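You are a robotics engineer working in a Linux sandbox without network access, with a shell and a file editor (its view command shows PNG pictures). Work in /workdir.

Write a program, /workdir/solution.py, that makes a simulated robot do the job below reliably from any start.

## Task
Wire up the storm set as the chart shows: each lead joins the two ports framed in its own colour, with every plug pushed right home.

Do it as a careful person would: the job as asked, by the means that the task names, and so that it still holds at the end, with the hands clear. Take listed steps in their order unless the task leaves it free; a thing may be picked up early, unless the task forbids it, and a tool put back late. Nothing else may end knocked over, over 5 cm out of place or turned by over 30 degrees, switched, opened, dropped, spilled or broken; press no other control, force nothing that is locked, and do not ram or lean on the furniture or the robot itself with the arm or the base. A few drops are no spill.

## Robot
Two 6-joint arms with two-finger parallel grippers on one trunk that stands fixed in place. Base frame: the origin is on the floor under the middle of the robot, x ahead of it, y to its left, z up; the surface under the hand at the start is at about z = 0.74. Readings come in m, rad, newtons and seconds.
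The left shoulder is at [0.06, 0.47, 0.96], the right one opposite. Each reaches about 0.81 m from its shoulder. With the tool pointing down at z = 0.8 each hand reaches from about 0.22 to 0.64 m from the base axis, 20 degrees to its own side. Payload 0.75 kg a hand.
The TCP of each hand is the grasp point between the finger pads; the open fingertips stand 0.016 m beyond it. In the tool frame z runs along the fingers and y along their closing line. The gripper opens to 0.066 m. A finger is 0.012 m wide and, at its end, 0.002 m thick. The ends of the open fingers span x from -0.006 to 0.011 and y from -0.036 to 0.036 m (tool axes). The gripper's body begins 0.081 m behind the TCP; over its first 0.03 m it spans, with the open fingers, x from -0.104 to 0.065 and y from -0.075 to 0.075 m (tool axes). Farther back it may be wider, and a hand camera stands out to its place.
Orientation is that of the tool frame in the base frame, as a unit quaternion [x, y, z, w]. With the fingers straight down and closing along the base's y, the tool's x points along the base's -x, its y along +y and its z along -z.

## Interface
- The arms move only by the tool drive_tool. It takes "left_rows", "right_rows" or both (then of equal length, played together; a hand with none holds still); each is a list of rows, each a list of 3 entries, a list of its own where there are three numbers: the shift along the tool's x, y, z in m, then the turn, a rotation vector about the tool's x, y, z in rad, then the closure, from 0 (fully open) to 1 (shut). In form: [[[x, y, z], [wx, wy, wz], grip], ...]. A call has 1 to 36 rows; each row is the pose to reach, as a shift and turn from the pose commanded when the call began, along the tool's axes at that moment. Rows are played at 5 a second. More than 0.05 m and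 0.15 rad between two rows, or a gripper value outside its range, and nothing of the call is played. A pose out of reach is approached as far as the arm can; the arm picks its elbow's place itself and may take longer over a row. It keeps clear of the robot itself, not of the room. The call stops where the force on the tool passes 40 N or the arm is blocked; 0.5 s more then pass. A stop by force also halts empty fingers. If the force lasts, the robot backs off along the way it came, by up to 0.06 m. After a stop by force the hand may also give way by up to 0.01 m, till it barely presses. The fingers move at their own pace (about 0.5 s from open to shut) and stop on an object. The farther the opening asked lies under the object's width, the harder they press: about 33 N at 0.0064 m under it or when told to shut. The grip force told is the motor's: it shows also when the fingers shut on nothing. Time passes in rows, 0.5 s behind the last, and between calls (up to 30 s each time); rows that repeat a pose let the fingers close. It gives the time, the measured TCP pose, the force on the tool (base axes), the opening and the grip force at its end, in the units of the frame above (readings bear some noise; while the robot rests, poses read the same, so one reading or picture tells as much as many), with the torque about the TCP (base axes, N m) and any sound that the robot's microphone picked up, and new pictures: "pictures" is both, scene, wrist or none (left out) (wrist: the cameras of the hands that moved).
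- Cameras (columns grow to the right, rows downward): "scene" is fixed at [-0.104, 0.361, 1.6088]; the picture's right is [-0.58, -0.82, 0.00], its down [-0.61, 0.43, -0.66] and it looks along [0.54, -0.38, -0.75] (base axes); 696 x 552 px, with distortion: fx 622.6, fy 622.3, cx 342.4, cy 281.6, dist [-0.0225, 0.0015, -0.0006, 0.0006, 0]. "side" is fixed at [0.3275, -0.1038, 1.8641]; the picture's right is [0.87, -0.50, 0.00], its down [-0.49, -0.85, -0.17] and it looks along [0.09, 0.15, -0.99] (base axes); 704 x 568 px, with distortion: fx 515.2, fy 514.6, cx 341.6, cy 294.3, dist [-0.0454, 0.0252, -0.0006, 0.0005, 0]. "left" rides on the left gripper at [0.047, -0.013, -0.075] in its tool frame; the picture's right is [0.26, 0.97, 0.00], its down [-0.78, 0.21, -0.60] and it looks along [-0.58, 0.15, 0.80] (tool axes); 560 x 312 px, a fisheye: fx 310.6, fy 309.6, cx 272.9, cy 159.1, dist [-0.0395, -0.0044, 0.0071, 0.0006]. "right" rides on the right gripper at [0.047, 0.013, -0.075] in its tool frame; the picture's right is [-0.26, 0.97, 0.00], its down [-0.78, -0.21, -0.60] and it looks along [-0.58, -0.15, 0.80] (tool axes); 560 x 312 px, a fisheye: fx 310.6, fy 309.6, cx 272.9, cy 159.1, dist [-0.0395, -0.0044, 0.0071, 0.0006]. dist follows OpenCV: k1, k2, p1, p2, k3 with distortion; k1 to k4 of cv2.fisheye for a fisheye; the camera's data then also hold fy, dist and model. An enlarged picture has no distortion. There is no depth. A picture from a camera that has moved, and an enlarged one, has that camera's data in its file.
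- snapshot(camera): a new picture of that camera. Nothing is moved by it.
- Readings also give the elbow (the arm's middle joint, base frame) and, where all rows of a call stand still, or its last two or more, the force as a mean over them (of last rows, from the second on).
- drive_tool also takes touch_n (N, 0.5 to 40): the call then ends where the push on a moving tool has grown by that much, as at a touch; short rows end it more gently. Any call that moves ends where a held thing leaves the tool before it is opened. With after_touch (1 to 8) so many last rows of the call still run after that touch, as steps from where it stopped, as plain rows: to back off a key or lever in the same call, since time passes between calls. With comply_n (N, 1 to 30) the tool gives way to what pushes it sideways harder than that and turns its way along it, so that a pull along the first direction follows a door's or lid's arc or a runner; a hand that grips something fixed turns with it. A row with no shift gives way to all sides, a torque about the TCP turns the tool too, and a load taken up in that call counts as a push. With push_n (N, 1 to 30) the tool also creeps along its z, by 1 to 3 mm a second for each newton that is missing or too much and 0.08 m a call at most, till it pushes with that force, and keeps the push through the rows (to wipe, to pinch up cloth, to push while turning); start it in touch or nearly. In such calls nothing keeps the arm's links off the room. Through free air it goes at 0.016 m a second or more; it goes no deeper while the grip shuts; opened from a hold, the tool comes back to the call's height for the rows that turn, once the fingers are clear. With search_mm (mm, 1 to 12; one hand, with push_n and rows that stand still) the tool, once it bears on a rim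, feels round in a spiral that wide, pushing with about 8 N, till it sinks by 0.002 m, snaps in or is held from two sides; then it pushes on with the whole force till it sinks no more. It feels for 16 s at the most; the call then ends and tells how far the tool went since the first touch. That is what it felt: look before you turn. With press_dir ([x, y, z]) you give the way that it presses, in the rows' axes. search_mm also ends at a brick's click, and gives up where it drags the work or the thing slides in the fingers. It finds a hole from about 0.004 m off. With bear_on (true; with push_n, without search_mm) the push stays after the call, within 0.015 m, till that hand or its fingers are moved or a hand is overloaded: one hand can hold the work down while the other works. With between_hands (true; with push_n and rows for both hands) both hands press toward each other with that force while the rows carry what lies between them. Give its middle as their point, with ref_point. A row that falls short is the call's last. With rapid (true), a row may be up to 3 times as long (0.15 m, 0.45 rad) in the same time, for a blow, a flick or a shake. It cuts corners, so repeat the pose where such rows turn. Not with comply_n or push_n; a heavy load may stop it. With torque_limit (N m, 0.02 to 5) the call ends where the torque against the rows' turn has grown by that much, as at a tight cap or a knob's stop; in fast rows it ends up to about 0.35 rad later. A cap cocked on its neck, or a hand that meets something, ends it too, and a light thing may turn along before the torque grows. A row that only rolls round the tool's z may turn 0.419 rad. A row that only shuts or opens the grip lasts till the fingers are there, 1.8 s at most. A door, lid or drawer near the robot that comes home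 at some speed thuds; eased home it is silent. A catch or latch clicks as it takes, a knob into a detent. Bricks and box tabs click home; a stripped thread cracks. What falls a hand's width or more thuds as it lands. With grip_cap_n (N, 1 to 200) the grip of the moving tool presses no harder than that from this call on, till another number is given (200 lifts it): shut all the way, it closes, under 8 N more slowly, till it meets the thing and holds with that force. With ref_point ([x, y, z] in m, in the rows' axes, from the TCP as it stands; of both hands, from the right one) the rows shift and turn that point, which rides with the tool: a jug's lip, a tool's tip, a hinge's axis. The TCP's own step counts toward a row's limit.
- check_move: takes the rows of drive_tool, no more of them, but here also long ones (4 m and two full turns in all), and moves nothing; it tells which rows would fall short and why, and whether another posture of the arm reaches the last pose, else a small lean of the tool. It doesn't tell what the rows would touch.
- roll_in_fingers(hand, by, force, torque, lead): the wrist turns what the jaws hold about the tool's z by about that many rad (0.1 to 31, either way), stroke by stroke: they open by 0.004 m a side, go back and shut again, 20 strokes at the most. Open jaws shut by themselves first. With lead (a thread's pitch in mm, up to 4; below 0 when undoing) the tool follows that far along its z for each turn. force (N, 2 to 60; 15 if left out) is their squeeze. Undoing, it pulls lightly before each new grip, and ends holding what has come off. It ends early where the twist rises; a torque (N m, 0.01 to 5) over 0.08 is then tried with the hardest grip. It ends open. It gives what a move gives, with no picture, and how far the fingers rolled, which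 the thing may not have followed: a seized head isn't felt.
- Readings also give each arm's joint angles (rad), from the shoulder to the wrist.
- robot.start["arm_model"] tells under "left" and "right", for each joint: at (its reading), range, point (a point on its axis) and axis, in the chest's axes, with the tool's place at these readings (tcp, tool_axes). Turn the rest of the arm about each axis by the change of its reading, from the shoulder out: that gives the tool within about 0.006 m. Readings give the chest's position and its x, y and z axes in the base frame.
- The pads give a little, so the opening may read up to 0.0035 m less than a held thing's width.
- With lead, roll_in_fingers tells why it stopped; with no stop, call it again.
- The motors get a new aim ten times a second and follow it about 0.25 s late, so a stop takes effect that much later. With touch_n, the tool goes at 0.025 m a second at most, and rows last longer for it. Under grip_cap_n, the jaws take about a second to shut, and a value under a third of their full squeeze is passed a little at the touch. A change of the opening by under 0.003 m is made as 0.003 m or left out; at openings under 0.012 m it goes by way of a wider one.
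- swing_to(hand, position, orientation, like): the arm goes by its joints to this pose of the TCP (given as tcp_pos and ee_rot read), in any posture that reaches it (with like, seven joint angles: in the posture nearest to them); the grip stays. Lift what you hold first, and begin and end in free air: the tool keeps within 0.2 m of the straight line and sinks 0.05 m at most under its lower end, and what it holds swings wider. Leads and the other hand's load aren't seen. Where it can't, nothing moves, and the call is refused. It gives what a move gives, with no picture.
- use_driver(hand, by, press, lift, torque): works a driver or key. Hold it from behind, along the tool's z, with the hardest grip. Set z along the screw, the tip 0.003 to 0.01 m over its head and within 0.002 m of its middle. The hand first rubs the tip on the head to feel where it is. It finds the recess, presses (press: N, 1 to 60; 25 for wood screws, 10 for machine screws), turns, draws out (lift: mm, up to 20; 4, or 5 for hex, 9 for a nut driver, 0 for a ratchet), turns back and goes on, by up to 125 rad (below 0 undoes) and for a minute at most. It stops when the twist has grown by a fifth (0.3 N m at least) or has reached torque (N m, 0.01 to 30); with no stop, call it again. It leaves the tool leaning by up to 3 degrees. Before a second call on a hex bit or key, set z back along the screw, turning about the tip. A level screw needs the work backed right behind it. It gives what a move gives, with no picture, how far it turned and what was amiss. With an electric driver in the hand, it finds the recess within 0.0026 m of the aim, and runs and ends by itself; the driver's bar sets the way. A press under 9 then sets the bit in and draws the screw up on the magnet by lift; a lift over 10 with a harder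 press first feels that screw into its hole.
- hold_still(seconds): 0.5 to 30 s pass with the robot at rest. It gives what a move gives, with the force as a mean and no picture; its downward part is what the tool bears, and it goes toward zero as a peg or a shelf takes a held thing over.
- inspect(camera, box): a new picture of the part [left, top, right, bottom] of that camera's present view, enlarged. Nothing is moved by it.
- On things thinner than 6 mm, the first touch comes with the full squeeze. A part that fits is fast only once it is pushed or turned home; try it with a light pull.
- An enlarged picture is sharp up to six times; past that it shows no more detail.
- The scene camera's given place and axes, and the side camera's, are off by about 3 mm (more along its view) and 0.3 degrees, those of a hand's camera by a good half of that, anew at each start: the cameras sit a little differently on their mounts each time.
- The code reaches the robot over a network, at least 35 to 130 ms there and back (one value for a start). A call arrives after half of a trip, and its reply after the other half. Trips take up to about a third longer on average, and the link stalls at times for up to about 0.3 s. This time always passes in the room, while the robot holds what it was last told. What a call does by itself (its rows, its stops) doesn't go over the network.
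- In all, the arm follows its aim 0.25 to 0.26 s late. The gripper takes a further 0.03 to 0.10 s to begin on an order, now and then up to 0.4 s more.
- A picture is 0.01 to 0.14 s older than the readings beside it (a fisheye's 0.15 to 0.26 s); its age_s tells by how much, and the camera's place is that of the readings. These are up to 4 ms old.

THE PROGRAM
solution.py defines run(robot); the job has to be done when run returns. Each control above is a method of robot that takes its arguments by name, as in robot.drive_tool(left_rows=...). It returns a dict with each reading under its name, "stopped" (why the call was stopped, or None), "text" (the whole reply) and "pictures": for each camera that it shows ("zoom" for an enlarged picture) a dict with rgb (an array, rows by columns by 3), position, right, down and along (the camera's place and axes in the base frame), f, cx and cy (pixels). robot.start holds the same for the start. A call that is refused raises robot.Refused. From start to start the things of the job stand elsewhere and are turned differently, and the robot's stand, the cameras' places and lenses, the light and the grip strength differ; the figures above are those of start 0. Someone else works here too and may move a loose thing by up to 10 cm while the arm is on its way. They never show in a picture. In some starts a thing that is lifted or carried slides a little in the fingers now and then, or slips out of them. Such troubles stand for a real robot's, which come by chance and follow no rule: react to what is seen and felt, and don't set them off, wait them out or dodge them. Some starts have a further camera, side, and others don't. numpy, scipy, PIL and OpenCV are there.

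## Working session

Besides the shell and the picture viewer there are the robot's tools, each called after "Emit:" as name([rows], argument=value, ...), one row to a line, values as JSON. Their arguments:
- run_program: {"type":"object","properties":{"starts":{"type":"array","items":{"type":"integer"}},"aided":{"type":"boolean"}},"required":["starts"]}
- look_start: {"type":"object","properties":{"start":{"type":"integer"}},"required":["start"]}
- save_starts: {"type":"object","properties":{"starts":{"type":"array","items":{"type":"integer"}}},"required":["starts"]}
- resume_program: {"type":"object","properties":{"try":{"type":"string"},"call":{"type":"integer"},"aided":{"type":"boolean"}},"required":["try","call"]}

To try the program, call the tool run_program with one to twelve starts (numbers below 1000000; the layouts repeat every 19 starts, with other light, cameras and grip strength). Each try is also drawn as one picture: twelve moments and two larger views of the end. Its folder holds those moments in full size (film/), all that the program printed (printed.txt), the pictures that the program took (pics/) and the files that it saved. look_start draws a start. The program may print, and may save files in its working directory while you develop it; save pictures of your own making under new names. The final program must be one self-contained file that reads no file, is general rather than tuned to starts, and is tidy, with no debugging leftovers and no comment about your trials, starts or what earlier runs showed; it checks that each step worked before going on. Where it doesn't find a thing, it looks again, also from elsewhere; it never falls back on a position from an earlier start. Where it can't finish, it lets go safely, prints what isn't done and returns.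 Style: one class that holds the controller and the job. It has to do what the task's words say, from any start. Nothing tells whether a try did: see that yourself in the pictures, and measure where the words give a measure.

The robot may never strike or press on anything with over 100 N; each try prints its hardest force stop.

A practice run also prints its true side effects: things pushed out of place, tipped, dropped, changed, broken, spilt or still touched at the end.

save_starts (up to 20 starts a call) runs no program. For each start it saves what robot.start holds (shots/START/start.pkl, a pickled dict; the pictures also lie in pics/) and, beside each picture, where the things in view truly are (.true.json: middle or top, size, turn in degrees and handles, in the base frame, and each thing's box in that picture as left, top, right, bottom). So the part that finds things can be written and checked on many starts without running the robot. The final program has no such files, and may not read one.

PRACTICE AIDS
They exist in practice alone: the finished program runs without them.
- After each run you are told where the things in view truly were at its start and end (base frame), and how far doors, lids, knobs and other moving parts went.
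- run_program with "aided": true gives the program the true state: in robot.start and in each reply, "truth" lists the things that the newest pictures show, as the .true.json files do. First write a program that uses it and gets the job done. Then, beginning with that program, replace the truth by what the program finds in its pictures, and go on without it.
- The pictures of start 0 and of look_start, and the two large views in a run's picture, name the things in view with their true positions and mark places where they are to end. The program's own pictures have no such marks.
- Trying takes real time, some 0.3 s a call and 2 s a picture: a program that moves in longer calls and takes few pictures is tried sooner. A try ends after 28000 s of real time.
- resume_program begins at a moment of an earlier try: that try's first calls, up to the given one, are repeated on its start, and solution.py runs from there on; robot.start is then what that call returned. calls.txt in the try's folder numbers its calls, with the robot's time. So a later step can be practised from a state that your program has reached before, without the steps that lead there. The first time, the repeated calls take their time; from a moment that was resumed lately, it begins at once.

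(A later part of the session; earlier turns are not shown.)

View /workdir/v/show.png

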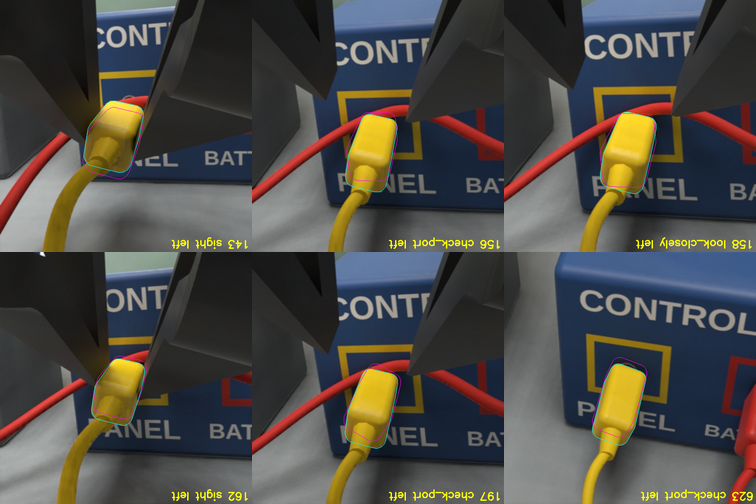

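```bash
cd /workdir && wc -l src/*.py dev/harness.py && cat src/a_geometry.py src/h_job.py
```

```text
  193 src/a_geometry.py
  269 src/b_vision.py
  107 src/c_plugs.py
  209 src/d_arms.py
  238 src/e_survey.py
  217 src/f_planning.py
  197 src/g_handling.py
  131 src/h_job.py
   92 dev/harness.py
 1653 total
"""Wire up the storm set: plug every lead into the two ports framed in its colour.

The hand cameras find the ports' frames, which also serve to calibrate both arms. Each
plug is then found on the table, fetched to a free spot if it can't be taken where it
lies, steered into its port by sight and pushed until it snaps home.
"""
from functools import lru_cache
from itertools import product
from types import SimpleNamespace as Record

import cv2
import numpy as np
from scipy.optimize import least_squares
from scipy.spatial.transform import Rotation

COLOURS = ("yellow", "red", "white", "blue", "green")
SIDES = {"left": 1, "right": -1}
X, Y, Z = np.eye(3)

# The robot (m, rad, N).
SHOULDER = np.array([0.06, 0.47, 0.96])
UPPER_ARM, UPPER_ARM_BEND = np.hypot(0.05955, 0.3), np.arctan2(0.05955, 0.3)
FOREARM, HAND_LENGTH = 0.3, 0.2
JOINT_LOW = np.array([-2.9, -1.7, 0.55, -2.9, 0.25, -2.9])
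JOINT_HIGH = np.array([2.9, 1.17, 3.0, 2.9, 2.1, 2.9])
JOINT_STIFFNESS = np.array([43, 265, 227, 78, 37, 10.4])
JOINT_COMFORT = np.array([0.2, 0.2, 0.4, 0.3, 0.35, 0.3])
STAND_FRONT, STAND_TOP = 0.175, 0.84
FULL_OPENING = 0.066
FINGER_EDGE = np.array([[-0.0148, 0.0034, -0.025], [-0.0014, 0, 0.016], [0.009, 0, 0.016], [0.0132, 0.0093, -0.005]])

# The storm set (m). A plug's x axis runs to its tip, a port's into its device.
TABLE_HEIGHT = 0.74
PORT_HEIGHT = 0.04
FRAME_HALF, FRAME_BAR = np.array([0.016, 0.015]), 0.003
BODY_HALF = {"round": np.array([0.014, 0.007, 0.007]), "flat": np.array([0.014, 0.009, 0.007]),
             "cord": np.array([0.01, 0.006, 0.004])}
BODY_ROUNDING = 0.0032
TIP_LENGTH = {"round": 0.010, "flat": 0.009}
BOOT_END, STIFF_END, NECK_WIDTH = 0.024, 0.055, 0.006
DEVICE_OVERHANG, DEVICE_HEIGHT = 0.05, 0.19

# The way of working (m, degrees).
PLUGGING_TILTS = (42, 48)
ROLL_LIMITS = {"round": 24, "flat": 18, "cord": 24, "neck": 42}
JAW_ROOM = 0.009
LOOK_BACK = 0.045
HOME_WITHIN = 0.0025
MOST_TRIES = 14


# ---------------------------------------------------------------- geometry

def altered(record, **changes):
    return Record(**{**vars(record), **changes})


def about_x(angle):
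    c, s = np.cos(angle), np.sin(angle)
    return np.array([[1, 0, 0], [0, c, -s], [0, s, c]])


def about_y(angle):
    c, s = np.cos(angle), np.sin(angle)
    return np.array([[c, 0, s], [0, 1, 0], [-s, 0, c]])


def about_z(angle):
    c, s = np.cos(angle), np.sin(angle)
    return np.array([[c, -s, 0], [s, c, 0], [0, 0, 1]])


def turn(vector):
    return cv2.Rodrigues(np.array(vector, float))[0]


def turn_between(start, end):
    """The rotation vector from one set of axes to another, in the first one's axes."""
    return Rotation.from_matrix(start.T @ end).as_rotvec()


def length(vectors):
    return np.linalg.norm(vectors, axis=-1)


def hand_axes(yaw, tilt, roll=0.0):
    """Tool axes with the fingers leaning towards `yaw` by `tilt`, rolled about that heading."""
    return about_z(yaw) @ about_x(roll) @ about_y(np.pi - tilt)


def heading(axes):
    return np.arctan2(axes[1, 0], axes[0, 0])


def moved(position, axes, x):
    """A pose shifted and turned along its own axes."""
    return position + axes @ x[:3], axes @ turn(x[3:6])


def drawn_back(position, axes, way):
    return position - way * axes[:, 2], axes


def behind(plug, way):
    return plug.p - way * plug.R[:, 0]


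def hand_pose(position, axes, grip):
    """Where the TCP is when a plug that lies in the fingers as `grip` tells has this pose."""
    tool = axes @ grip.R.T
    return position - tool @ grip.p, tool


def distance_to_segment(points, start, end):
    span = end - start
    along = np.clip((points - start) @ span / max(span @ span, 1e-12), 0, 1)
    return length(points - start - np.multiply.outer(along, span))


def distance_to_stand(points):
    return np.maximum(points[:, 0] - STAND_FRONT, points[:, 2] - STAND_TOP)


def forward(side, q):
    """TCP position and axes of an arm at the joint angles q."""
    waist = about_z(-side * q[0])
    forearm = waist @ about_y(q[1] + q[2])
    axes = forearm @ about_z(-side * q[3]) @ about_y(q[4]) @ about_z(-side * q[5])
    elbow = SHOULDER * [1, side, 1] + UPPER_ARM * waist @ about_y(q[1] + UPPER_ARM_BEND)[:, 2]
    return elbow + FOREARM * forearm[:, 2] + HAND_LENGTH * axes[:, 2], axes


def inverse(side, position, axes):
    """Joint angles for a TCP pose, elbow up; out of reach, the elbow comes out straight."""
    wrist = position - HAND_LENGTH * axes[:, 2] - SHOULDER * [1, side, 1]
    waist = np.arctan2(wrist[1], wrist[0])
    cosine = (wrist @ wrist - UPPER_ARM ** 2 - FOREARM ** 2) / (2 * UPPER_ARM * FOREARM)
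    bend = np.arccos(np.clip(cosine, -1, 1))
    upper = (np.arctan2(np.hypot(wrist[0], wrist[1]), wrist[2])
             - np.arctan2(FOREARM * np.sin(bend), UPPER_ARM + FOREARM * np.cos(bend)))
    rest = (about_z(waist) @ about_y(upper + bend)).T @ axes
    return np.array([-side * waist, upper - UPPER_ARM_BEND, bend + UPPER_ARM_BEND,
                     -side * np.arctan2(rest[1, 2], rest[0, 2]), np.arccos(np.clip(rest[2, 2], -1, 1)),
                     -side * np.arctan2(rest[2, 1], -rest[2, 0])])


def jacobian(side, q, joints=6):
    """How the TCP's position changes with each of the first joints."""
    here = forward(side, q)[0]
    return np.array([forward(side, q + 1e-6 * step)[0] - here for step in np.eye(6)[:joints]]).T / 1e-6


def joint_lag(side, q):
    """How far each joint sags from its command, and how far friction holds it back."""
    pointing = about_z(side * q[0]) @ forward(side, q)[1][:, 2]
    load = np.array([1, np.sin(q[1] + UPPER_ARM_BEND), np.sin(q[1] + q[2]), pointing[0]])
    sag = [0, load @ [-2.5, 13.6, 18.9, -3.8], load @ [-3.0, 2.8, 7.3, 6.4], 2, 1, -1]
    friction = [4.2, load @ [6.3, 9.6, 7.2, 5.3], load @ [3.8, 1.7, 4.1, 0.1], 4, 4.4, 3.4]
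    return np.array(sag) / 1000, np.array(friction) / 1000


def finger_edges(opening):
    """The corners of both fingertips as a hand's camera sees them, in the tool frame."""
    edge = FINGER_EDGE + [0, opening / 2, 0]
    return np.array([edge, edge * [1, -1, 1]])


@lru_cache
def hand_points(opening):
    """Points on the outside of the hand, in the tool frame."""
    depth = np.r_[np.arange(0.016, -0.03, -0.004), -0.04, -0.05]
    levels = [-0.05, -0.03, 0.0, 0.016]
    edges = [np.interp(depth, levels, x) for x in ([-0.028, -0.021, -0.007, -0.0014], [0.027, 0.019, 0.012, 0.009])]
    thickness = np.interp(depth, levels, [0.029, 0.025, 0.009, 0.002])
    fingers = [np.c_[x, opening / 2 + part * thickness, depth] for x in edges for part in (0.2, 1)]
    rail = [[x, y, z] for x, z in ((-0.02, -0.075), (0.016, -0.075), (-0.03, -0.1), (0.026, -0.1))
            for y in (0.025, 0.05, 0.075)]
    camera = [[x, y, z] for x, z in ((0.055, -0.071), (0.065, -0.083)) for y in (0.008, 0.026)]
    block = [[-0.102, 0.023, -0.095], [-0.111, 0.023, -0.119], [-0.075, 0.023, -0.138]]
    wrist = [[x, 0.035, z] for x in (-0.035, 0.035) for z in (-0.15, -0.23)]
    half = np.vstack(fingers + [rail, camera, block, wrist])
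    return np.vstack([half, half * [1, -1, 1]])


def rounded_box(half):
    """Points on the surface of a plug's body."""
    a, b = np.meshgrid(*[np.linspace(0, np.pi / 2, 6)] * 2)
    octant = np.stack([np.cos(a) * np.cos(b), np.sin(a) * np.cos(b), np.sin(b)], -1).reshape(-1, 3)
    corner = half - BODY_ROUNDING + BODY_ROUNDING * np.unique(octant.round(9), axis=0)
    return np.vstack([corner * [i, j, k] for i in (-1, 1) for j in (-1, 1) for k in (-1, 1)])


BODY_POINTS = {kind: rounded_box(half) for kind, half in BODY_HALF.items()}

    # ------------------------------------------------------------ the job

    def in_the_way(self, plug):
        return [other for other in self.crowded(plug, self.seated(self.port_for(plug))) if other.tries < 2]

    def order(self, plug):
        """How much a plug should wait: for those that it would crowd, and for its lead's flat end, which may tip."""
        far_end = self.far_end(plug)
        return (len(self.in_the_way(plug)) + 1.5 * (far_end.kind == "flat" and not far_end.anchored)
                + 0.6 * self.covered(plug) + 0.3 * plug.failures + (0.05 * plug.tries - 0.55) * (plug.tries > 0)
                + 2 * self.distance_to_devices(plug.p) + 2 * max(0, self.slack(plug, self.seated(self.port_for(plug)))))

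    def next_plugs(self):
        """The plug that is due and the one to handle now, which is another if that has to make way for it."""
        due = min((plug for plug in self.located() if plug.tries < MOST_TRIES), key=self.order, default=None)
        return due, due and min(self.in_the_way(due), key=lambda plug: self.distance_to_devices(plug.p), default=due)

    def handle(self, plug, due):
        """Plug a plug in if it can be taken rightly for that, or else bring it to where it can."""
        port, lift = self.port_for(plug), 0.004 * self.cord_beside(plug)
        direct = self.direct_grasps(plug, port) if plug is due and not lift else []
        grasps = direct or self.fetching_grasps(plug, lift)
        plug.tries, plug.failures, self.idle_sweeps = plug.tries + 1, plug.failures + 1, 0
        if not grasps or plug.failures % 3 == 0 or (self.covered(plug) and plug.tries % 4):
            plan = self.plan_drag(plug)
            if plan:
                self.drag(plug, plan)
                plug.failures = 0
                return
        if not grasps:
            raise RuntimeError(f"the {plug.colour} plug can't be taken where it lies")
        hand = grasps[0].hand
        self.take(plug, grasps[0])
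        if self.lift(hand) and direct:
            if self.plug_in(hand, port):
                self.note_move(plug, self.seated(port))
                self.plugs, port.filled = [other for other in self.plugs if other is not plug], True
                self.let_go(hand)
                self.check_port(hand, port)
                return
        else:
            view = self.look(hand, self.held_plug(hand).p, 0.03)
            if not grasps[0].by_neck:
                self.measure_grip(hand, view)
            plug.failures -= 1
        self.lay_down(hand, None if plug is due else due)

    def search(self):
        """Look all over the table, from other places each time. If that doesn't help, draw a lost plug out."""
        for view in self.sweep(0.035 * ((self.idle_sweeps + 2) % 3 - 1)):
            self.map_table(view)
        self.idle_sweeps += 1
        if self.idle_sweeps >= 2 and self.next_plugs()[0] is None:
            for plug in self.plugs:
                points = self.cord_points(plug.colour)
                if plug.tries < MOST_TRIES and len(points):
                    plug.p, plug.tries = points[length(points - self.far_end(plug).p).argmax()], plug.tries + 2
                    plan = self.plan_drag(plug)
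                    if plan:
                        return self.drag(plug, plan)

    def check_ports(self):
        self.sounds.clear()
        for port in sorted(self.ports, key=lambda port: port.p[1]):
            if port.filled:
                self.check_port(self.go_over(port.p), port)

    def step(self):
        """Do the next thing that is needed; tells whether there was any."""
        if "pop" in self.sounds:
            self.check_ports()
        for port in self.ports:
            if port.short > HOME_WITHIN and port.pushes < 3:
                self.push_again(port)
                return True
        due, plug = self.next_plugs()
        missing = len(self.located()) < sum(not port.filled for port in self.ports)
        if missing and self.idle_sweeps < (1 if due else 6):
            self.search()
        elif due:
            shown = self.map_table(self.look(self.go_over(plug.p)))
            plug.lost = not any(plug is other for other in shown)
            due, plug = self.next_plugs()
            if plug and any(plug is other for other in shown):
                self.handle(plug, due)
        elif self.sounds:
            self.check_ports()
        else:
            return False
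        return True

    def recover(self):
        """After a setback, lay down whatever is held and get the hands clear."""
        for hand, arm in self.arms.items():
            if arm.load and not arm.load.plug.anchored and not arm.load.given_up:
                arm.load.given_up = True
                p, R = self.pose(hand)
                self.move(hand, p - max(0, 0.06 - self.distance_to_devices(self.held_plug(hand).p)) * X, R, pace=0.01)
                self.check_load(hand)
                self.lay_down(hand)
            elif arm.load and not arm.load.plug.anchored:
                plug, arm.load = self.held_plug(hand), None
                p, R = self.pose(hand)
                self.move(hand, p + (self.grid[0, 0, 2] + 0.005 - plug.p[2]) * Z, R, pace=0.01, hold=1)
            if arm.opening == 0:
                self.let_go(hand)
            elif self.pose(hand)[0][2] < self.table + 0.025:
                self.move(hand, *drawn_back(*self.pose(hand), LOOK_BACK / 2), pace=0.012)

    def attempt(self, action):
        """Carry out an action. If it fails, recover and tell that more is to do."""
        failed = False
        for task in (action, self.recover, self.recover, self.recover):
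            try:
                return task() or failed
            except (RuntimeError, self.robot.Refused) as setback:
                print("Setback:", setback)
                failed = True
        return True

    def wire_up(self):
        self.start_map(self.find_ports())
        for _ in range(200):
            if not self.attempt(self.step):
                break
        self.attempt(lambda: self.travel({hand: self.parked(hand) for hand in SIDES}))
        undone = [f"a {port.colour} plug is not home" for port in self.ports
                  if not port.filled or port.short > HOME_WITHIN]
        undone += [f"a {colour} port was not found" for colour in self.missing_colours(self.ports)]
        print("Not done: " + "; ".join(undone) if undone else "All plugs are home.")
```

```bash
cd /workdir && cat src/g_handling.py
```

```text
    # ------------------------------------------------------------ handling a plug

    def look_closely(self, hand, plug):
        """A plug as it lies before the open fingers: level as a rule, else tipped in some way."""
        view, yaws = self.look(hand, plug.p, 0.04), np.outer([-0.15, 0.15], np.eye(6)[5])
        seen = fit_plug(view, plug, [0.006, 0.006, 0.003, 0.06, 0.08, 0.15], 0.006, yaws)
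        if quality(seen) < 0.65:
            tipped = [altered(plug, R=plug.R @ about_y(pitch) @ about_x(roll))
                      for pitch in (0, -0.3, 0.3) for roll in np.radians([0, -45, 45, 90])]
            seen = max([seen] + [fit_plug(view, guess, [0.008] * 3 + [0.15] * 3, 0.012, yaws) for guess in tipped],
                       key=quality)
        if seen is None or not -0.009 < seen.p[2] - plug.p[2] < 0.025:
            raise RuntimeError(f"the {plug.colour} plug is not where it was seen")
        return seen

    def close_on(self, grasp):
        """Go in to a grasp and shut the fingers. Rolled ones narrow first, to keep the lower one off the table."""
        hand = grasp.hand
        self.arms[hand].opening = grasp.opening
        self.move(hand, *drawn_back(*grasp.pose, LOOK_BACK / 2), pace=0.012, hold=int(grasp.by_neck))
        if abs(grasp.roll) > 0.3:
            self.move(hand, *drawn_back(*grasp.pose, 0.006 * abs(grasp.roll)), pace=0.008, hold=1)
            self.set_fingers(hand, grasp.opening - 0.005)
        self.move(hand, *grasp.pose, pace=0.008, hold=1)
        self.set_fingers(hand, 0)

    def take(self, plug, grasp):
        """Look at a plug from close by, grip it and check that it is between the fingers."""
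        hand, arm = grasp.hand, self.arms[grasp.hand]
        arm.opening = max(grasp.opening, 2 * BODY_HALF[plug.kind][1] + JAW_ROOM)
        self.bring(hand, *grasp.lookout)
        grasp = self.grasp(hand, self.look_closely(hand, plug), *grasp.style)
        if self.clearance(*grasp.pose, grasp.opening, plug) < -0.005 or self.strain(hand, *grasp.pose) == np.inf:
            raise RuntimeError(f"the {plug.colour} plug has moved out of reach")
        self.close_on(grasp)
        arm.load = Record(plug=plug, grip=grasp.grip, by_neck=grasp.by_neck, on_edge=False, seen=False, given_up=False)
        self.check_load(hand)

    def check_load(self, hand):
        load = self.arms[hand].load
        if self.grip_width(hand) < (0.001 if load.by_neck else 0.009):
            self.arms[hand].load = None
            raise RuntimeError(f"the {load.plug.colour} plug is not between the fingers")

    def lift(self, hand):
        """Lift the gripped plug; tells whether it lies squarely between the fingers, with nothing else."""
        load, pose = self.arms[hand].load, self.pose(hand)
        self.move(hand, *drawn_back(*pose, LOOK_BACK), pace=0.012, hold=2)
        self.check_load(hand)
        extra = self.grip_width(hand) + 0.001 - 2 * BODY_HALF[load.plug.kind][1]
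        if extra > 0.002 and self.foreign_share(load.plug, patch(-0.015, 0.015, -0.021, 0.022)) > 0.03:
            self.move(hand, pose[0] + 0.002 * Z, pose[1], pace=0.01, hold=1)
            self.let_go(hand)
            raise RuntimeError(f"a cord was caught with the {load.plug.colour} plug")
        load.on_edge = extra < -0.0025 and not load.by_neck
        return abs(extra) < 0.0012

    def held_plug(self, hand):
        load, (p, R) = self.arms[hand].load, self.pose(hand)
        return altered(load.plug, p=p + R @ load.grip.p, R=R @ load.grip.R)

    def measure_grip(self, hand, view):
        """See how the plug lies between the fingers."""
        load, (p, R) = self.arms[hand].load, self.pose(hand)
        squared = R @ about_y(np.arctan2(-load.grip.R[2, 0], load.grip.R[0, 0]))
        squared = squared @ about_x(np.pi * (load.grip.R[1, 1] < 0))
        expected = altered(load.plug, p=p + R @ (load.grip.p * [1, 0, 1]), R=squared)
        trials = [[along, 0, 0, 0, pitch, 0] for along in (-0.005, 0, 0.005) for pitch in np.arange(-0.45, 0.46, 0.15)]
        seen = fit_plug(view, expected, [0.005, 0.0005, 0.005, 0.02, 0.3, 0.012], 0.004, trials, held=True)
        if seen:
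            load.grip, load.seen = Record(p=R.T @ (seen.p - p), R=R.T @ seen.R), True

    def let_go(self, hand):
        """Take all force off what is held, open the fingers a little and draw back from it."""
        arm = self.arms[hand]
        pose = self.pose(hand)
        self.move(hand, *pose, force=np.zeros(3))
        self.set_fingers(hand, min(max(self.grip_width(hand), NECK_WIDTH) + JAW_ROOM, FULL_OPENING))
        arm.load = None
        self.move(hand, *drawn_back(*pose, LOOK_BACK), pace=0.012, hold=2)

    def lay_down(self, hand, make_way_for=None):
        plug, spot = self.arms[hand].load.plug, self.free_spot(hand, make_way_for)
        position, axes = self.release_pose(hand, spot)
        self.bring(hand, position + 0.03 * Z, axes)
        self.check_load(hand)
        self.move(hand, position, axes, pace=0.01, hold=1)
        self.let_go(hand)
        self.note_move(plug, spot)

    def note_move(self, plug, place):
        """Enter where a plug now is, and reckon where its cord has drawn a loose far end."""
        far_end, pull = self.far_end(plug), -self.slack(plug, place)
        if pull > 0 and not far_end.anchored:
            way = (place.p - far_end.p) * [1, 1, 0]
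            far_end.p = far_end.p + way * pull / length(way)
        plug.p, plug.R = place.p, place.R

    def drag(self, plug, plan):
        """Draw a plug out by its cord, from under another cord or from where it can't be taken."""
        hand = plan.grasp.hand
        self.arms[hand].opening = plan.grasp.opening
        self.bring(hand, *plan.grasp.lookout)
        self.close_on(plan.grasp)
        position, axes = plan.grasp.pose
        self.move(hand, position + 0.01 * Z, axes, pace=0.01)
        if self.grip_width(hand) < 0.001:
            raise RuntimeError(f"the {plug.colour} cord is not between the fingers")
        self.move(hand, position + 0.01 * Z + plan.shift, axes, pace=0.012)
        self.move(hand, position + 0.003 * Z + plan.shift, axes, pace=0.01)
        self.let_go(hand)
        plug.p, plug.R = plan.spot.p, plan.spot.R

    # ------------------------------------------------------------ plugging in

    def tip_in(self, hand, port):
        """Where the held plug's tip is, along the port's axes."""
        plug = self.held_plug(hand)
        return (behind(plug, -BODY_HALF[plug.kind][0] - TIP_LENGTH[plug.kind]) - port.p) @ port.R

    def steer(self, hand, port, depth, roll, aside=np.zeros(3), **how):
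        aim = self.seated(port, depth, roll)
        self.move(hand, *hand_pose(aim.p + port.R @ aside, aim.R, self.arms[hand].load.grip), **how)
        self.check_load(hand)

    def sight(self, hand, port):
        """Measure the held plug and its port in one picture; returns the port as seen from here."""
        view = self.look(hand, (self.held_plug(hand).p + port.p) / 2, 0.045)
        self.measure_grip(hand, view)
        return track_port(view, port)

    def push_home(self, hand, port, roll, aside=np.zeros(3)):
        """Push harder and harder until the plug snaps in; gives up early where the tip is not in the hole."""
        snaps = self.sounds.count("snap")
        for force in np.arange(0, 18, 2.5):
            depth = self.tip_in(hand, port)[0]
            self.steer(hand, port, max(depth, 0.001) + 0.003, roll, aside, hold=1, force=force * port.R[:, 0])
            push = -port.R[:, 0] @ self.reading[hand + "_contact_force"]
            if self.sounds.count("snap") > snaps:
                return True
            if push > 30 or (force > 0 and self.tip_in(hand, port)[0] < 0.0015):
                break
        return False

    def plug_in(self, hand, port):
        """Steer the held plug into a port; tells whether it went in, or else still holds it clear of the port."""
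        load = self.arms[hand].load
        _, roll = self.way_in(hand, port, load.grip)
        start = self.seated(port, -0.04, roll)
        self.bring(hand, *hand_pose(start.p + 0.02 * Z, start.R, load.grip))
        self.check_load(hand)
        seen = port
        for aside in 0.001 * np.array([[0, 0, 0], [0, 0, 0], [0, 0, 1], [0, 0, -1], [0, 1, 0], [0, -1, 0]]):
            self.steer(hand, seen, -0.018, roll, aside, pace=0.008, hold=2)
            seen = self.sight(hand, seen)
            if not load.seen or self.way_in(hand, port, load.grip)[0] == np.inf:
                break
            self.steer(hand, seen, -0.008, roll, aside, pace=0.006, hold=2)
            seen = self.sight(hand, seen)
            for depth in (-0.005, -0.002, 0.001):
                self.steer(hand, seen, depth, roll, aside, pace=0.004)
            if self.push_home(hand, seen, roll, aside) or self.tip_in(hand, seen)[0] > 0.006:
                return True
        self.steer(hand, seen, -0.04, roll, 0.02 * Z)
        return False

    def push_again(self, port):
        """Grip a plug that is in its port but not right home, and push it on."""
        port.pushes += 1
        plug = self.seated(port, TIP_LENGTH[port.kind] - port.short)
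        for grasp in self.direct_grasps(plug, port, rolls=(0, -15, 15))[:1]:
            self.take(plug, grasp)
            if self.push_home(grasp.hand, self.sight(grasp.hand, port), grasp.roll):
                port.short = 0.0
            self.let_go(grasp.hand)
            self.check_port(grasp.hand, port)

    def check_port(self, hand, port):
        """See how far the plug in a port is from home, or whether it has come out."""
        view = self.look(hand, behind(port, 0.007), 0.045)
        shown = track_port(view, port)
        home, rolls = self.seated(shown), np.linspace(-0.6, 0.6, 5) if port.kind == "round" else [0]
        for shorts, yaws in (([0], [0]), ([0.002, 0.005, 0.008], [-0.2, 0, 0.2])):
            guesses = [self.seated(altered(shown, R=shown.R @ about_z(yaw)), TIP_LENGTH[port.kind] - short, roll)
                       for short, yaw, roll in product(shorts, yaws, rolls)]
            seen = max((fit_plug(view, guess, [0.001, 0.0003, 0.0003, 0.3, 0.02, 0.02], 0.001) for guess in guesses),
                       key=quality)
            if quality(seen) > 0.6:
                break
        bare_frame = any(length(frame.p - port.p) < 0.01 for frame in find_frames(view))
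        if quality(seen) > 0.6 and not bare_frame:
            port.short = length(((home.p - seen.p) @ home.R) * [1, 1, 0])
        elif bare_frame or not shows_colour(view, home):
            port.filled, port.short = False, 0.0
            self.plugs.append(altered(home, p=self.grid[map_cells(self.grid, behind(home, 0.03))], lost=True, tries=0,
                                      failures=0, anchored=False, flatness=2 * (port.kind == "flat") - 1))
```

```bash
cd /workdir && cat src/f_planning.py src/d_arms.py
```

```text
    # ------------------------------------------------------------ how the leads lie

    def seated(self, port, depth=None, roll=0.0):
        """A plug whose tip is `depth` inside a port: right home, unless told otherwise."""
        short = 0 if depth is None else TIP_LENGTH[port.kind] - depth
        return Record(colour=port.colour, kind=port.kind, R=port.R @ about_x(roll), anchored=True,
                      p=behind(port, BODY_HALF[port.kind][0] + short))

    def far_end(self, plug):
        """The other end of a loose plug's lead; if that hasn't been seen yet, where it is likely to be."""
        ends = self.plugs + [self.seated(port) for port in self.ports if port.filled]
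        likely = altered(plug, p=behind(plug, 0.3), R=plug.R @ about_z(np.pi), kind=None)
        return next((end for end in ends if end.colour == plug.colour and end is not plug), likely)

    def port_for(self, plug):
        """The port for a plug; two alike ends go to their ports without crossing."""
        ports = [port for port in self.open_ports(plug.colour) if port.kind == plug.kind]
        return max(ports, key=lambda port: port.p[1] * (plug.p[1] - self.far_end(plug).p[1]))

    def cord_length(self, colour):
        """A length that a lead's cord has at least, between the boots."""
        places = [port.p[1] for port in self.ports if port.colour == colour]
        return max(self.spans.get(colour, 0) - 2 * BOOT_END, np.ptp(places) + 0.02)

    def slack(self, plug, place):
        """How much cord is to spare with a plug at another place; below zero, it pulls at the far end."""
        span = length(behind(place, BOOT_END) - behind(self.far_end(plug), BOOT_END))
        return self.cord_length(plug.colour) - span

    def crowds(self, plug, place, other):
        """Whether a plug, put at a place, would hem another one in or may lay its cord on it."""
        far_end = self.far_end(plug)
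        near, far = behind(place, STIFF_END), behind(far_end, STIFF_END if far_end.anchored else BOOT_END)
        spare = max(self.slack(plug, place), 0)
        points = np.array([other.p, behind(other, 0.03)])
        in_loop = length(points - near) + length(points - far) < length(near - far) + spare + 0.012
        stirred = far_end.anchored | (length(points - near) < 0.14 + spare / 2)
        beside = place.anchored and self.distance_to_row(other.p) < 0.085 and abs(other.p[1] - place.p[1]) < 0.085
        return beside or (in_loop & stirred).any()

    def crowded(self, plug, place):
        return [other for other in self.located() if other.colour != plug.colour and self.crowds(plug, place, other)]

    def share_of(self, labels, plug, points):
        return np.isin(self.labels[map_cells(self.grid, plug.p + points @ plug.R.T)], labels).mean()

    def foreign_share(self, plug, points):
        return self.share_of([index for index, colour in enumerate(COLOURS) if colour != plug.colour], plug, points)

    def cord_beside(self, plug):
        """Whether another lead's cord lies where the jaws would close on a plug."""
        width = BODY_HALF[plug.kind][1]
        jaw = patch(-0.012, 0.012, width, width + JAW_ROOM / 2 + 0.003)
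        return max(self.foreign_share(plug, jaw * [1, side, 1]) for side in (-1, 1)) > 0.12

    def covered(self, plug):
        """Whether another cord lies over a plug or cuts across the first stretch of its cord."""
        if self.foreign_share(plug, patch(-0.02, 0.012, -0.0045, 0.005)) > 0.08:
            return True
        _, pieces = cv2.connectedComponents((self.labels == COLOURS.index(plug.colour)).astype(np.uint8))
        piece = pieces[map_cells(self.grid, plug.p + patch(-0.012, 0.012, -0.004, 0.004) @ plug.R.T)].max()
        cut = length((self.grid[pieces == piece] - plug.p)[:, :2]).max() < 0.045
        return cut and self.foreign_share(plug, patch(-0.055, -0.02, -0.018, 0.018)) > 0.05

    def clutter(self, spot):
        """How unfit a spot on the table is for a plug."""
        own = [BARE, COLOURS.index(spot.colour)]
        under, around = patch(-0.02, 0.026, -0.015, 0.016), patch(-0.036, 0.04, -0.03, 0.031)
        return (12 * (1 - self.share_of(own, spot, under)) + 2 * (1 - self.share_of(own, spot, around))
                + 6 * self.share_of([OTHER], spot, around))

    # ------------------------------------------------------------ planning

    def grasp(self, hand, plug, tilt, roll=0.0, backwards=False, lift=0.0, by_neck=False):
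        """A grasp with the fingertips as low as the table lets them: across a plug's middle, or just behind its body.

        Only the thin neck can be held by fingers that are rolled far over, as they must be close to the devices.
        """
        half, level = BODY_HALF[plug.kind], about_z(heading(plug.R))
        width, rolled = NECK_WIDTH if by_neck else 2 * half[1], level @ about_x(roll)
        axes = rolled @ hand_axes(np.pi * backwards, tilt)
        tips = finger_edges(width)[:, 1:3].reshape(-1, 3) @ axes.T
        height = 0.0015 * (1 - abs(np.sin(roll)) * (not by_neck)) + lift
        rise = (height - half[2] - tips[:, 2].min()) / rolled[2, 2]
        position = plug.p + rolled @ [0.001 - tips.mean(0) @ level[:, 0], 0, rise]
        lookout = drawn_back(position, axes, LOOK_BACK)
        if by_neck:
            points = (hand_points(width) @ axes.T + position - plug.p) @ level
            position = position - level[:, 0] * (points[points[:, 2] < half[2] + 0.002, 0].max() + half[0] + 0.003)
        return Record(hand=hand, style=(tilt, roll, backwards, lift, by_neck), roll=roll, by_neck=by_neck,
                      pose=(position, axes), lookout=lookout, opening=width + JAW_ROOM + 0.005 * abs(np.sin(roll)),
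                      grip=Record(p=axes.T @ (plug.p - position), R=axes.T @ (level if by_neck else rolled)))

    def pose_cost(self, hand, pose, opening, plug):
        """How awkward it is for a hand to come to a pose at a plug, and to leave it."""
        poses = [drawn_back(*pose, way) for way in (0, LOOK_BACK / 2, LOOK_BACK)]
        strain = max(self.strain(hand, *pose) for pose in poses[::2])
        if strain == np.inf:
            return np.inf
        room = min(self.clearance(*pose, opening, plug) for pose in poses)
        return strain + 2 * max(0, 1 - room / 0.01) ** 2 + (np.inf if room < -0.002 else 0)

    def way_in(self, hand, port, grip):
        """The cost of the easiest way to bring a gripped plug into a port, and the plug's roll on it."""
        ways = [(np.inf, 0.0)]
        for roll in np.radians([0, -15, 15, -30, 30] if port.kind == "round" else [0]):
            home, start = (self.seated(port, depth, roll) for depth in (None, -0.04))
            pose = hand_pose(home.p, home.R, grip)
            strain = max(self.strain(hand, *pose), self.strain(hand, *hand_pose(start.p + 0.02 * Z, start.R, grip)))
            room = self.clearance(*pose, 2 * BODY_HALF[port.kind][1] + JAW_ROOM, home)
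            if room > 0.001:
                ways.append((strain + 0.7 * abs(roll) + max(0, 1 - room / 0.006), roll))
        return min(ways)

    def direct_grasps(self, plug, port, rolls=(0, -8, 8, -15, 15, -22, 22)):
        """The grasps with which a plug can go straight on into its port, best first."""
        grasps = []
        for hand, tilt, roll in product(SIDES, np.radians(PLUGGING_TILTS), np.radians(rolls)):
            grasp = self.grasp(hand, plug, tilt, roll)
            grasp.cost = (self.pose_cost(hand, grasp.pose, grasp.opening, plug) + 3 * roll ** 2
                          + 2 * (tilt - np.radians(PLUGGING_TILTS[0])))
            if grasp.cost < np.inf:
                cost, roll = self.way_in(hand, port, grasp.grip)
                home = self.seated(port, roll=roll)
                grasp.cost += cost + 0.3 * self.twist(hand, grasp.pose, hand_pose(home.p, home.R, grasp.grip))
                grasps.append(grasp)
        return sorted((grasp for grasp in grasps if grasp.cost < 2.2), key=lambda grasp: grasp.cost)

    def fetching_grasps(self, plug, lift=0.0):
        """All grasps with which a plug, or a stretch of cord, can be taken from where it lies, best first."""
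        grasps, parts = [], [plug.kind]
        if plug.kind != "cord" and self.foreign_share(plug, patch(-0.036, -0.015, -0.012, 0.013)) < 0.05:
            parts.append("neck")
        for part in parts:
            rolls = np.radians(range(-ROLL_LIMITS[part], ROLL_LIMITS[part] + 1, 6))
            for hand, tilt, roll, backwards in product(SIDES, np.radians([0, -15, 15, 30]), rolls, (False, True)):
                grasp = self.grasp(hand, plug, tilt, roll, backwards, lift * (abs(roll) < 0.25), part == "neck")
                grasp.cost = (self.pose_cost(hand, grasp.pose, grasp.opening, plug) + 0.3 * abs(tilt) + 0.1 * backwards
                              + (0.4 + roll ** 2 if grasp.by_neck else 3 * roll ** 2))
                if grasp.cost < np.inf and self.strain(hand, *grasp.lookout) < np.inf:
                    grasps.append(grasp)
        return sorted(grasps, key=lambda grasp: grasp.cost)

    def release_pose(self, hand, spot):
        """The pose for letting go of the held plug. A flat one that is held on edge is tipped so that it falls flat."""
        load = self.arms[hand].load
        if not load.on_edge:
            return hand_pose(spot.p + 0.0015 * Z, spot.R, load.grip)
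        return hand_pose(spot.p + 0.018 * Z, spot.R @ about_x(0.85 * (-1) ** (load.plug.tries // 2)), load.grip)

    def free_spot(self, hand, make_way_for=None):
        """Where to lay the held plug: on bare table, within its cord's reach, and well placed to be plugged in."""
        plug, here = self.arms[hand].load.plug, self.held_plug(hand)
        port, anchored = self.port_for(plug), self.far_end(plug).anchored
        spots = []
        for back, aside, yaw in product(np.arange(0.09, 0.23, 0.012), np.arange(-0.12, 0.121, 0.02),
                                        np.radians(range(-75, 76, 15))):
            spot = altered(plug, R=about_z(heading(here.R) + yaw),
                           p=np.array([self.row.p[0] - back, here.p[1] + aside, self.grid[0, 0, 2]]))
            pull = max(0, 0.012 - self.slack(plug, spot))
            if not anchored or pull <= max(0, 0.012 - self.slack(plug, plug)):
                spot.cost = 4 * length(spot.p - here.p) + 0.5 * abs(yaw) + 10 * pull + self.clutter(spot)
                spots.append(spot)
        best = Record(cost=np.inf)
        for spot in sorted(spots, key=lambda spot: spot.cost):
            if spot.cost > best.cost:
                break
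            pose = self.release_pose(hand, spot)
            spot.cost += self.pose_cost(hand, pose, 0.03, plug) + 0.5 * len(self.crowded(plug, spot))
            if make_way_for:
                spot.cost += 2 * self.crowds(make_way_for, self.seated(self.port_for(make_way_for)), spot)
            if spot.cost < best.cost:
                spot.cost += min([grasp.cost for grasp in self.direct_grasps(spot, port, rolls=[0])] + [4])
                spot.cost += 0.3 * self.twist(hand, self.pose(hand), pose)
                best = min(best, spot, key=lambda spot: spot.cost)
        if best.cost == np.inf:
            raise RuntimeError(f"there is no room to lay the {plug.colour} plug down")
        return best

    def cord_points(self, colour):
        """The points of the map that a lead's cord runs through, less stray specks."""
        _, pieces, sizes, _ = cv2.connectedComponentsWithStats(lead_mask(self.labels, colour))
        return self.grid[(self.labels == COLOURS.index(colour)) & (sizes[pieces, cv2.CC_STAT_AREA] > 100)]

    def cord_stretches(self, plug):
        """Stretches of a plug's cord, not far from it, that lie clear enough to be gripped."""
        points, stretches = self.cord_points(plug.colour), []
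        for point in points[abs(length(points - plug.p) - 0.08) < 0.04]:
            if all(length(point - stretch.p) > 0.015 for stretch in stretches):
                near = points[length(points - point) < 0.012]
                _, spread, axes = np.linalg.svd(near - near.mean(0), full_matrices=False)
                stretch = Record(colour=plug.colour, kind="cord", p=near.mean(0) - 0.005 * Z, R=about_z(heading(axes.T)))
                if (len(near) > 25 and spread[1] < 0.4 * spread[0]
                        and self.foreign_share(stretch, patch(-0.012, 0.012, -0.014, 0.015)) < 0.03):
                    stretches.append(stretch)
        return stretches

    def plan_drag(self, plug):
        """A grasp on a plug's cord, and a shift of it that trails the plug to a better place."""
        far_end, plans = self.far_end(plug), []
        for stretch in self.cord_stretches(plug):
            leash, rest = length(plug.p - stretch.p), length(far_end.p - stretch.p)
            for grasp, angle, way in product(self.fetching_grasps(stretch)[:1], np.radians(range(0, 360, 20)),
                                             (0.05, 0.07, 0.09)):
                shift = way * about_z(angle)[:, 0]
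                end = stretch.p + shift
                axes = about_z(heading((plug.p - end)[:, None]))
                spot = altered(plug, p=end + leash * axes[:, 0], R=axes)
                taut = length(far_end.p - end) > max(rest, self.cord_length(plug.colour) - leash)
                if length(plug.p - end) > leash + 0.025 and not (taut and far_end.anchored):
                    pose = grasp.pose[0] + shift, grasp.pose[1]
                    cost = (grasp.cost + self.pose_cost(grasp.hand, pose, grasp.opening, plug) + 5 * leash + taut
                            + self.clutter(spot) + self.clutter(altered(stretch, p=end)) / 2
                            + 30 * max(0, 0.1 - self.distance_to_row(spot.p)))
                    plans.append(Record(cost=cost, grasp=grasp, shift=shift, spot=spot))
        return min((plan for plan in plans if plan.cost < np.inf), key=lambda plan: plan.cost, default=None)


class StormSet:
    """The controller of both arms and the job that they do."""

    def __init__(self, robot):
        self.robot = robot
        self.reading = robot.start
        self.arms = {}
        for hand, side in SIDES.items():
            p, R = self.read_pose(hand)
            picture = robot.start["pictures"][hand]
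            camera_p, camera_R = camera_pose(picture)
            self.arms[hand] = Record(side=side, command=(p, R), adrift=True, opening=FULL_OPENING, lens=picture,
                                     mount=(R.T @ (camera_p - p), R.T @ camera_R), errors=np.zeros(12),
                                     mount_error=np.zeros(6), bias=np.zeros(6), load=None)
        self.row = None
        self.table = TABLE_HEIGHT
        self.ports = []
        self.sightings = []
        self.plugs = []
        self.spans = {}
        self.grid = self.labels = None
        self.sounds = []
        self.idle_sweeps = 0

    # ------------------------------------------------------------ moving the arms

    def read_pose(self, hand):
        return (np.array(self.reading[hand + "_tcp_pos"], float),
                Rotation.from_quat(self.reading[hand + "_ee_rot"]).as_matrix())

    def joints(self, hand):
        """An arm's joint angles, with the calibrated errors of their readings taken out."""
        arm = self.arms[hand]
        return inverse(arm.side, *self.read_pose(hand)) + arm.errors[:6]

    def pose(self, hand):
        return forward(SIDES[hand], self.joints(hand))

    def grip_width(self, hand):
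        return self.reading[hand + "_gripper_width"]

    def take_in(self, reply, hands):
        """Note what a move gave. After one that ended early, the hands' commands are only roughly known."""
        self.reading = reply
        self.sounds += [sound for sound in ("snap", "pop") if sound in str(reply.get("heard"))]
        if reply["stopped"] or "out of reach" in reply["text"]:
            for hand in hands:
                self.arms[hand].command, self.arms[hand].adrift = self.read_pose(hand), True
            raise RuntimeError(reply["stopped"] or "a pose was out of reach")

    def swing(self, hand, position, axes):
        """Go to a pose in free air, which also makes sure of what the arm is commanded to."""
        arm = self.arms[hand]
        q = inverse(arm.side, position, axes) - arm.errors[:6]
        p, R = forward(arm.side, q)
        self.take_in(self.robot.swing_to(hand=hand, position=p.tolist(), like=np.insert(q, 2, 0).tolist(),
                                         orientation=Rotation.from_matrix(R).as_quat().tolist()), [hand])
        arm.command, arm.adrift = (p, R), False

    def play(self, commands, hold=0):
        """Send each hand through its commanded poses, and rest at the last for `hold` rows."""
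        count = max(map(len, commands.values())) + hold
        for first in range(0, count, 36):
            rows = {}
            for hand, poses in commands.items():
                arm = self.arms[hand]
                part = [poses[min(i, len(poses) - 1)] for i in range(first, min(first + 36, count))]
                here, axes = arm.command
                rows[hand + "_rows"] = [[(axes.T @ (p - here)).tolist(), turn_between(axes, R).tolist(),
                                         1 - arm.opening / FULL_OPENING] for p, R in part]
            self.take_in(self.robot.drive_tool(**rows), commands)
            for hand, poses in commands.items():
                self.arms[hand].command = poses[min(first + 35, len(poses) - 1)]

    def commands_for(self, hand, path, force=None):
        """The poses to command so that the soft joints really follow a path, pushing with a force."""
        arm = self.arms[hand]
        before, last = self.joints(hand), inverse(arm.side, *arm.command)
        poses = [arm.command]
        for q in path:
            sag, friction = joint_lag(arm.side, q)
            aim = q - arm.errors[:6] - arm.bias - sag + friction * np.clip((q - before) * len(path) / 0.002, -1, 1)
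            if force is not None:
                aim += jacobian(arm.side, q).T @ force / JOINT_STIFFNESS
            for parts in range(1, 100):
                steps = [forward(arm.side, between) for between in np.linspace(last, aim, parts + 1)[1:]]
                if all(length(b[0] - a[0]) < 0.049 and length(turn_between(a[1], b[1])) < 0.147
                       for a, b in zip(poses[-1:] + steps, steps)):
                    break
            poses += steps
            before, last = q, aim
        return poses[1:]

    def follow(self, paths, hold=0, force=None):
        """Follow joint paths; in free air, what is left over corrects the next command."""
        starts = {hand: self.joints(hand) for hand in paths}
        self.play({hand: self.commands_for(hand, path, force) for hand, path in paths.items()}, hold)
        if force is None:
            for hand, path in paths.items():
                arm, q = self.arms[hand], self.joints(hand)
                arm.bias = np.clip(arm.bias + 0.5 * (q - path[-1]) * (abs(q - starts[hand]) > 0.004), -0.008, 0.008)

    def move(self, hand, position, axes, pace=0.02, hold=0, force=None):
        """Move the TCP in a straight line, by `pace` a row at most."""
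        here, now = self.pose(hand)
        spin = turn_between(now, axes)
        count = int(max(length(position - here) / pace, length(spin) / 0.08)) + 1
        path = [inverse(SIDES[hand], here + (position - here) * share, now @ turn(spin * share))
                for share in np.arange(1, count + 1) / count]
        self.follow({hand: path}, hold, force)

    def set_fingers(self, hand, opening):
        self.arms[hand].opening = opening
        self.play({hand: [self.arms[hand].command]}, hold=1)

    def route(self, hand, position, axes):
        """A joint path to a pose that keeps the TCP near the straight line and the hand in free air."""
        arm = self.arms[hand]
        shape = hand_points(round(max(arm.opening, self.grip_width(hand)), 3))
        ends = [self.joints(hand), inverse(arm.side, position, axes)]
        poses = [forward(arm.side, q) for q in ends]

        def gaps(p, R):
            points = shape @ R.T + p
            return np.min([self.distance_to_row(points), points[:, 2] - self.table, distance_to_stand(points)], axis=1)

        at_ends, path = [gaps(*pose) for pose in poses], [ends[0]]
        for share in np.linspace(0, 1, 25)[1:-1]:
            wanted = np.min([[0.02, 0.06, 0.02], at_ends[0] + 0.2 * share, at_ends[1] + 0.2 * (1 - share)], axis=0)
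            on_line = poses[0][0] + (poses[1][0] - poses[0][0]) * share
            q = ends[0] + (ends[1] - ends[0]) * share
            for _ in range(5):
                p, R = forward(arm.side, q)
                back, up, _ = np.maximum(wanted - gaps(on_line, R), 0)
                aim = on_line - back * X + up * Z
                off = max(wanted[2] - gaps(aim, R)[2], 0)
                aim += off * Z + np.clip(gaps(aim, R)[0] - wanted[0], 0, off) * X
                slopes = jacobian(arm.side, q, 3)
                q[:3] += np.linalg.solve(slopes.T @ slopes + 1e-3 * np.eye(3), slopes.T @ (aim - p))
                q[:3] = np.clip(q[:3], JOINT_LOW[:3], JOINT_HIGH[:3])
            path.append(q)
        path = np.array(path + [ends[1]])
        poses = [forward(arm.side, q) for q in path]
        rows = np.r_[0, np.cumsum([max(length(b[0] - a[0]) / 0.036, length(turn_between(a[1], b[1])) / 0.125,
                                       abs(step).max() / 0.18, 1e-6)
                                   for a, b, step in zip(poses, poses[1:], np.diff(path, axis=0))])]
        stations = np.linspace(0, rows[-1], int(rows[-1]) + 2)[1:]
        return np.array([np.interp(stations, rows, joint) for joint in path.T]).T

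    def is_at(self, hand, position, axes):
        p, R = self.pose(hand)
        return length(p - position) < 0.009 and length(turn_between(R, axes)) < 0.06

    def travel(self, goals):
        """Take each hand through free air to its goal, and check that it got there."""
        self.follow({hand: self.route(hand, *goal) for hand, goal in goals.items()}, hold=2)
        for hand, (position, axes) in goals.items():
            if self.arms[hand].adrift or not self.is_at(hand, position, axes):
                self.arms[hand].adrift = True
                self.swing(hand, position + 0.012 * Z, axes)
                self.move(hand, position, axes, hold=2)
            if not self.is_at(hand, position, axes):
                raise RuntimeError("an arm did not get where it was sent")

    def bring(self, hand, position, axes):
        """Travel with one hand while the other one gets out of its way."""
        goals = {other: self.parked(other) for other in SIDES
                 if length(self.pose(other)[0] - self.parked(other)[0]) > 0.05}
        self.travel({**goals, hand: (position, axes)})

    # ------------------------------------------------------------ where a hand can be

    def distance_to_row(self, points):
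        return (self.row.p - points) @ self.row.R[:, 0]

    def distance_to_devices(self, points):
        places = [port.p[1] for port in self.ports]
        beside = np.maximum(points[..., 1] - max(places), min(places) - points[..., 1]) - DEVICE_OVERHANG
        return np.max([self.distance_to_row(points), beside, points[..., 2] - self.table - DEVICE_HEIGHT], axis=0)

    def clearance(self, position, axes, opening, but=None):
        """The least room between a hand and the devices, the robot's stand, the table and other plugs."""
        shape = hand_points(round(opening, 3))
        points = shape @ axes.T + position
        gaps = [self.distance_to_devices(points), distance_to_stand(points),
                points[shape[:, 2] < -0.045, 2] - self.table - 0.006]
        for plug in self.located() + [self.seated(port) for port in self.ports if port.filled]:
            if length(plug.p - position) < 0.2 and (but is None or length(plug.p - but.p) > 0.012):
                rear = behind(plug, 0.035 if plug.anchored else 0.02)
                gaps.append(distance_to_segment(points, rear, behind(plug, -0.014)) - BODY_HALF[plug.kind][1])
        return min(gap.min() for gap in gaps)

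    def strain(self, hand, position, axes):
        """How near a pose brings an arm to its limits: 0 is at ease, infinite is beyond them."""
        arm = self.arms[hand]
        q = inverse(arm.side, position, axes) - arm.errors[:6]
        room = np.minimum(q - JOINT_LOW, JOINT_HIGH - q) / JOINT_COMFORT
        if room.min() > 0:
            p, R = forward(arm.side, q)
            room = np.r_[room, (distance_to_stand(hand_points(0.03) @ R.T + p).min() - 0.003) / 0.012]
        return np.inf if room.min() <= 0 else np.sum(np.clip(1 - room, 0, 1) ** 2)

    def twist(self, hand, start, end):
        """How far the hand turns on its way between two poses, beyond the shortest turn."""
        path = np.linspace(inverse(SIDES[hand], *start), inverse(SIDES[hand], *end), 7)
        axes = [forward(SIDES[hand], q)[1] for q in path]
        return sum(length(turn_between(*pair)) for pair in zip(axes, axes[1:])) - length(turn_between(start[1], end[1]))
```

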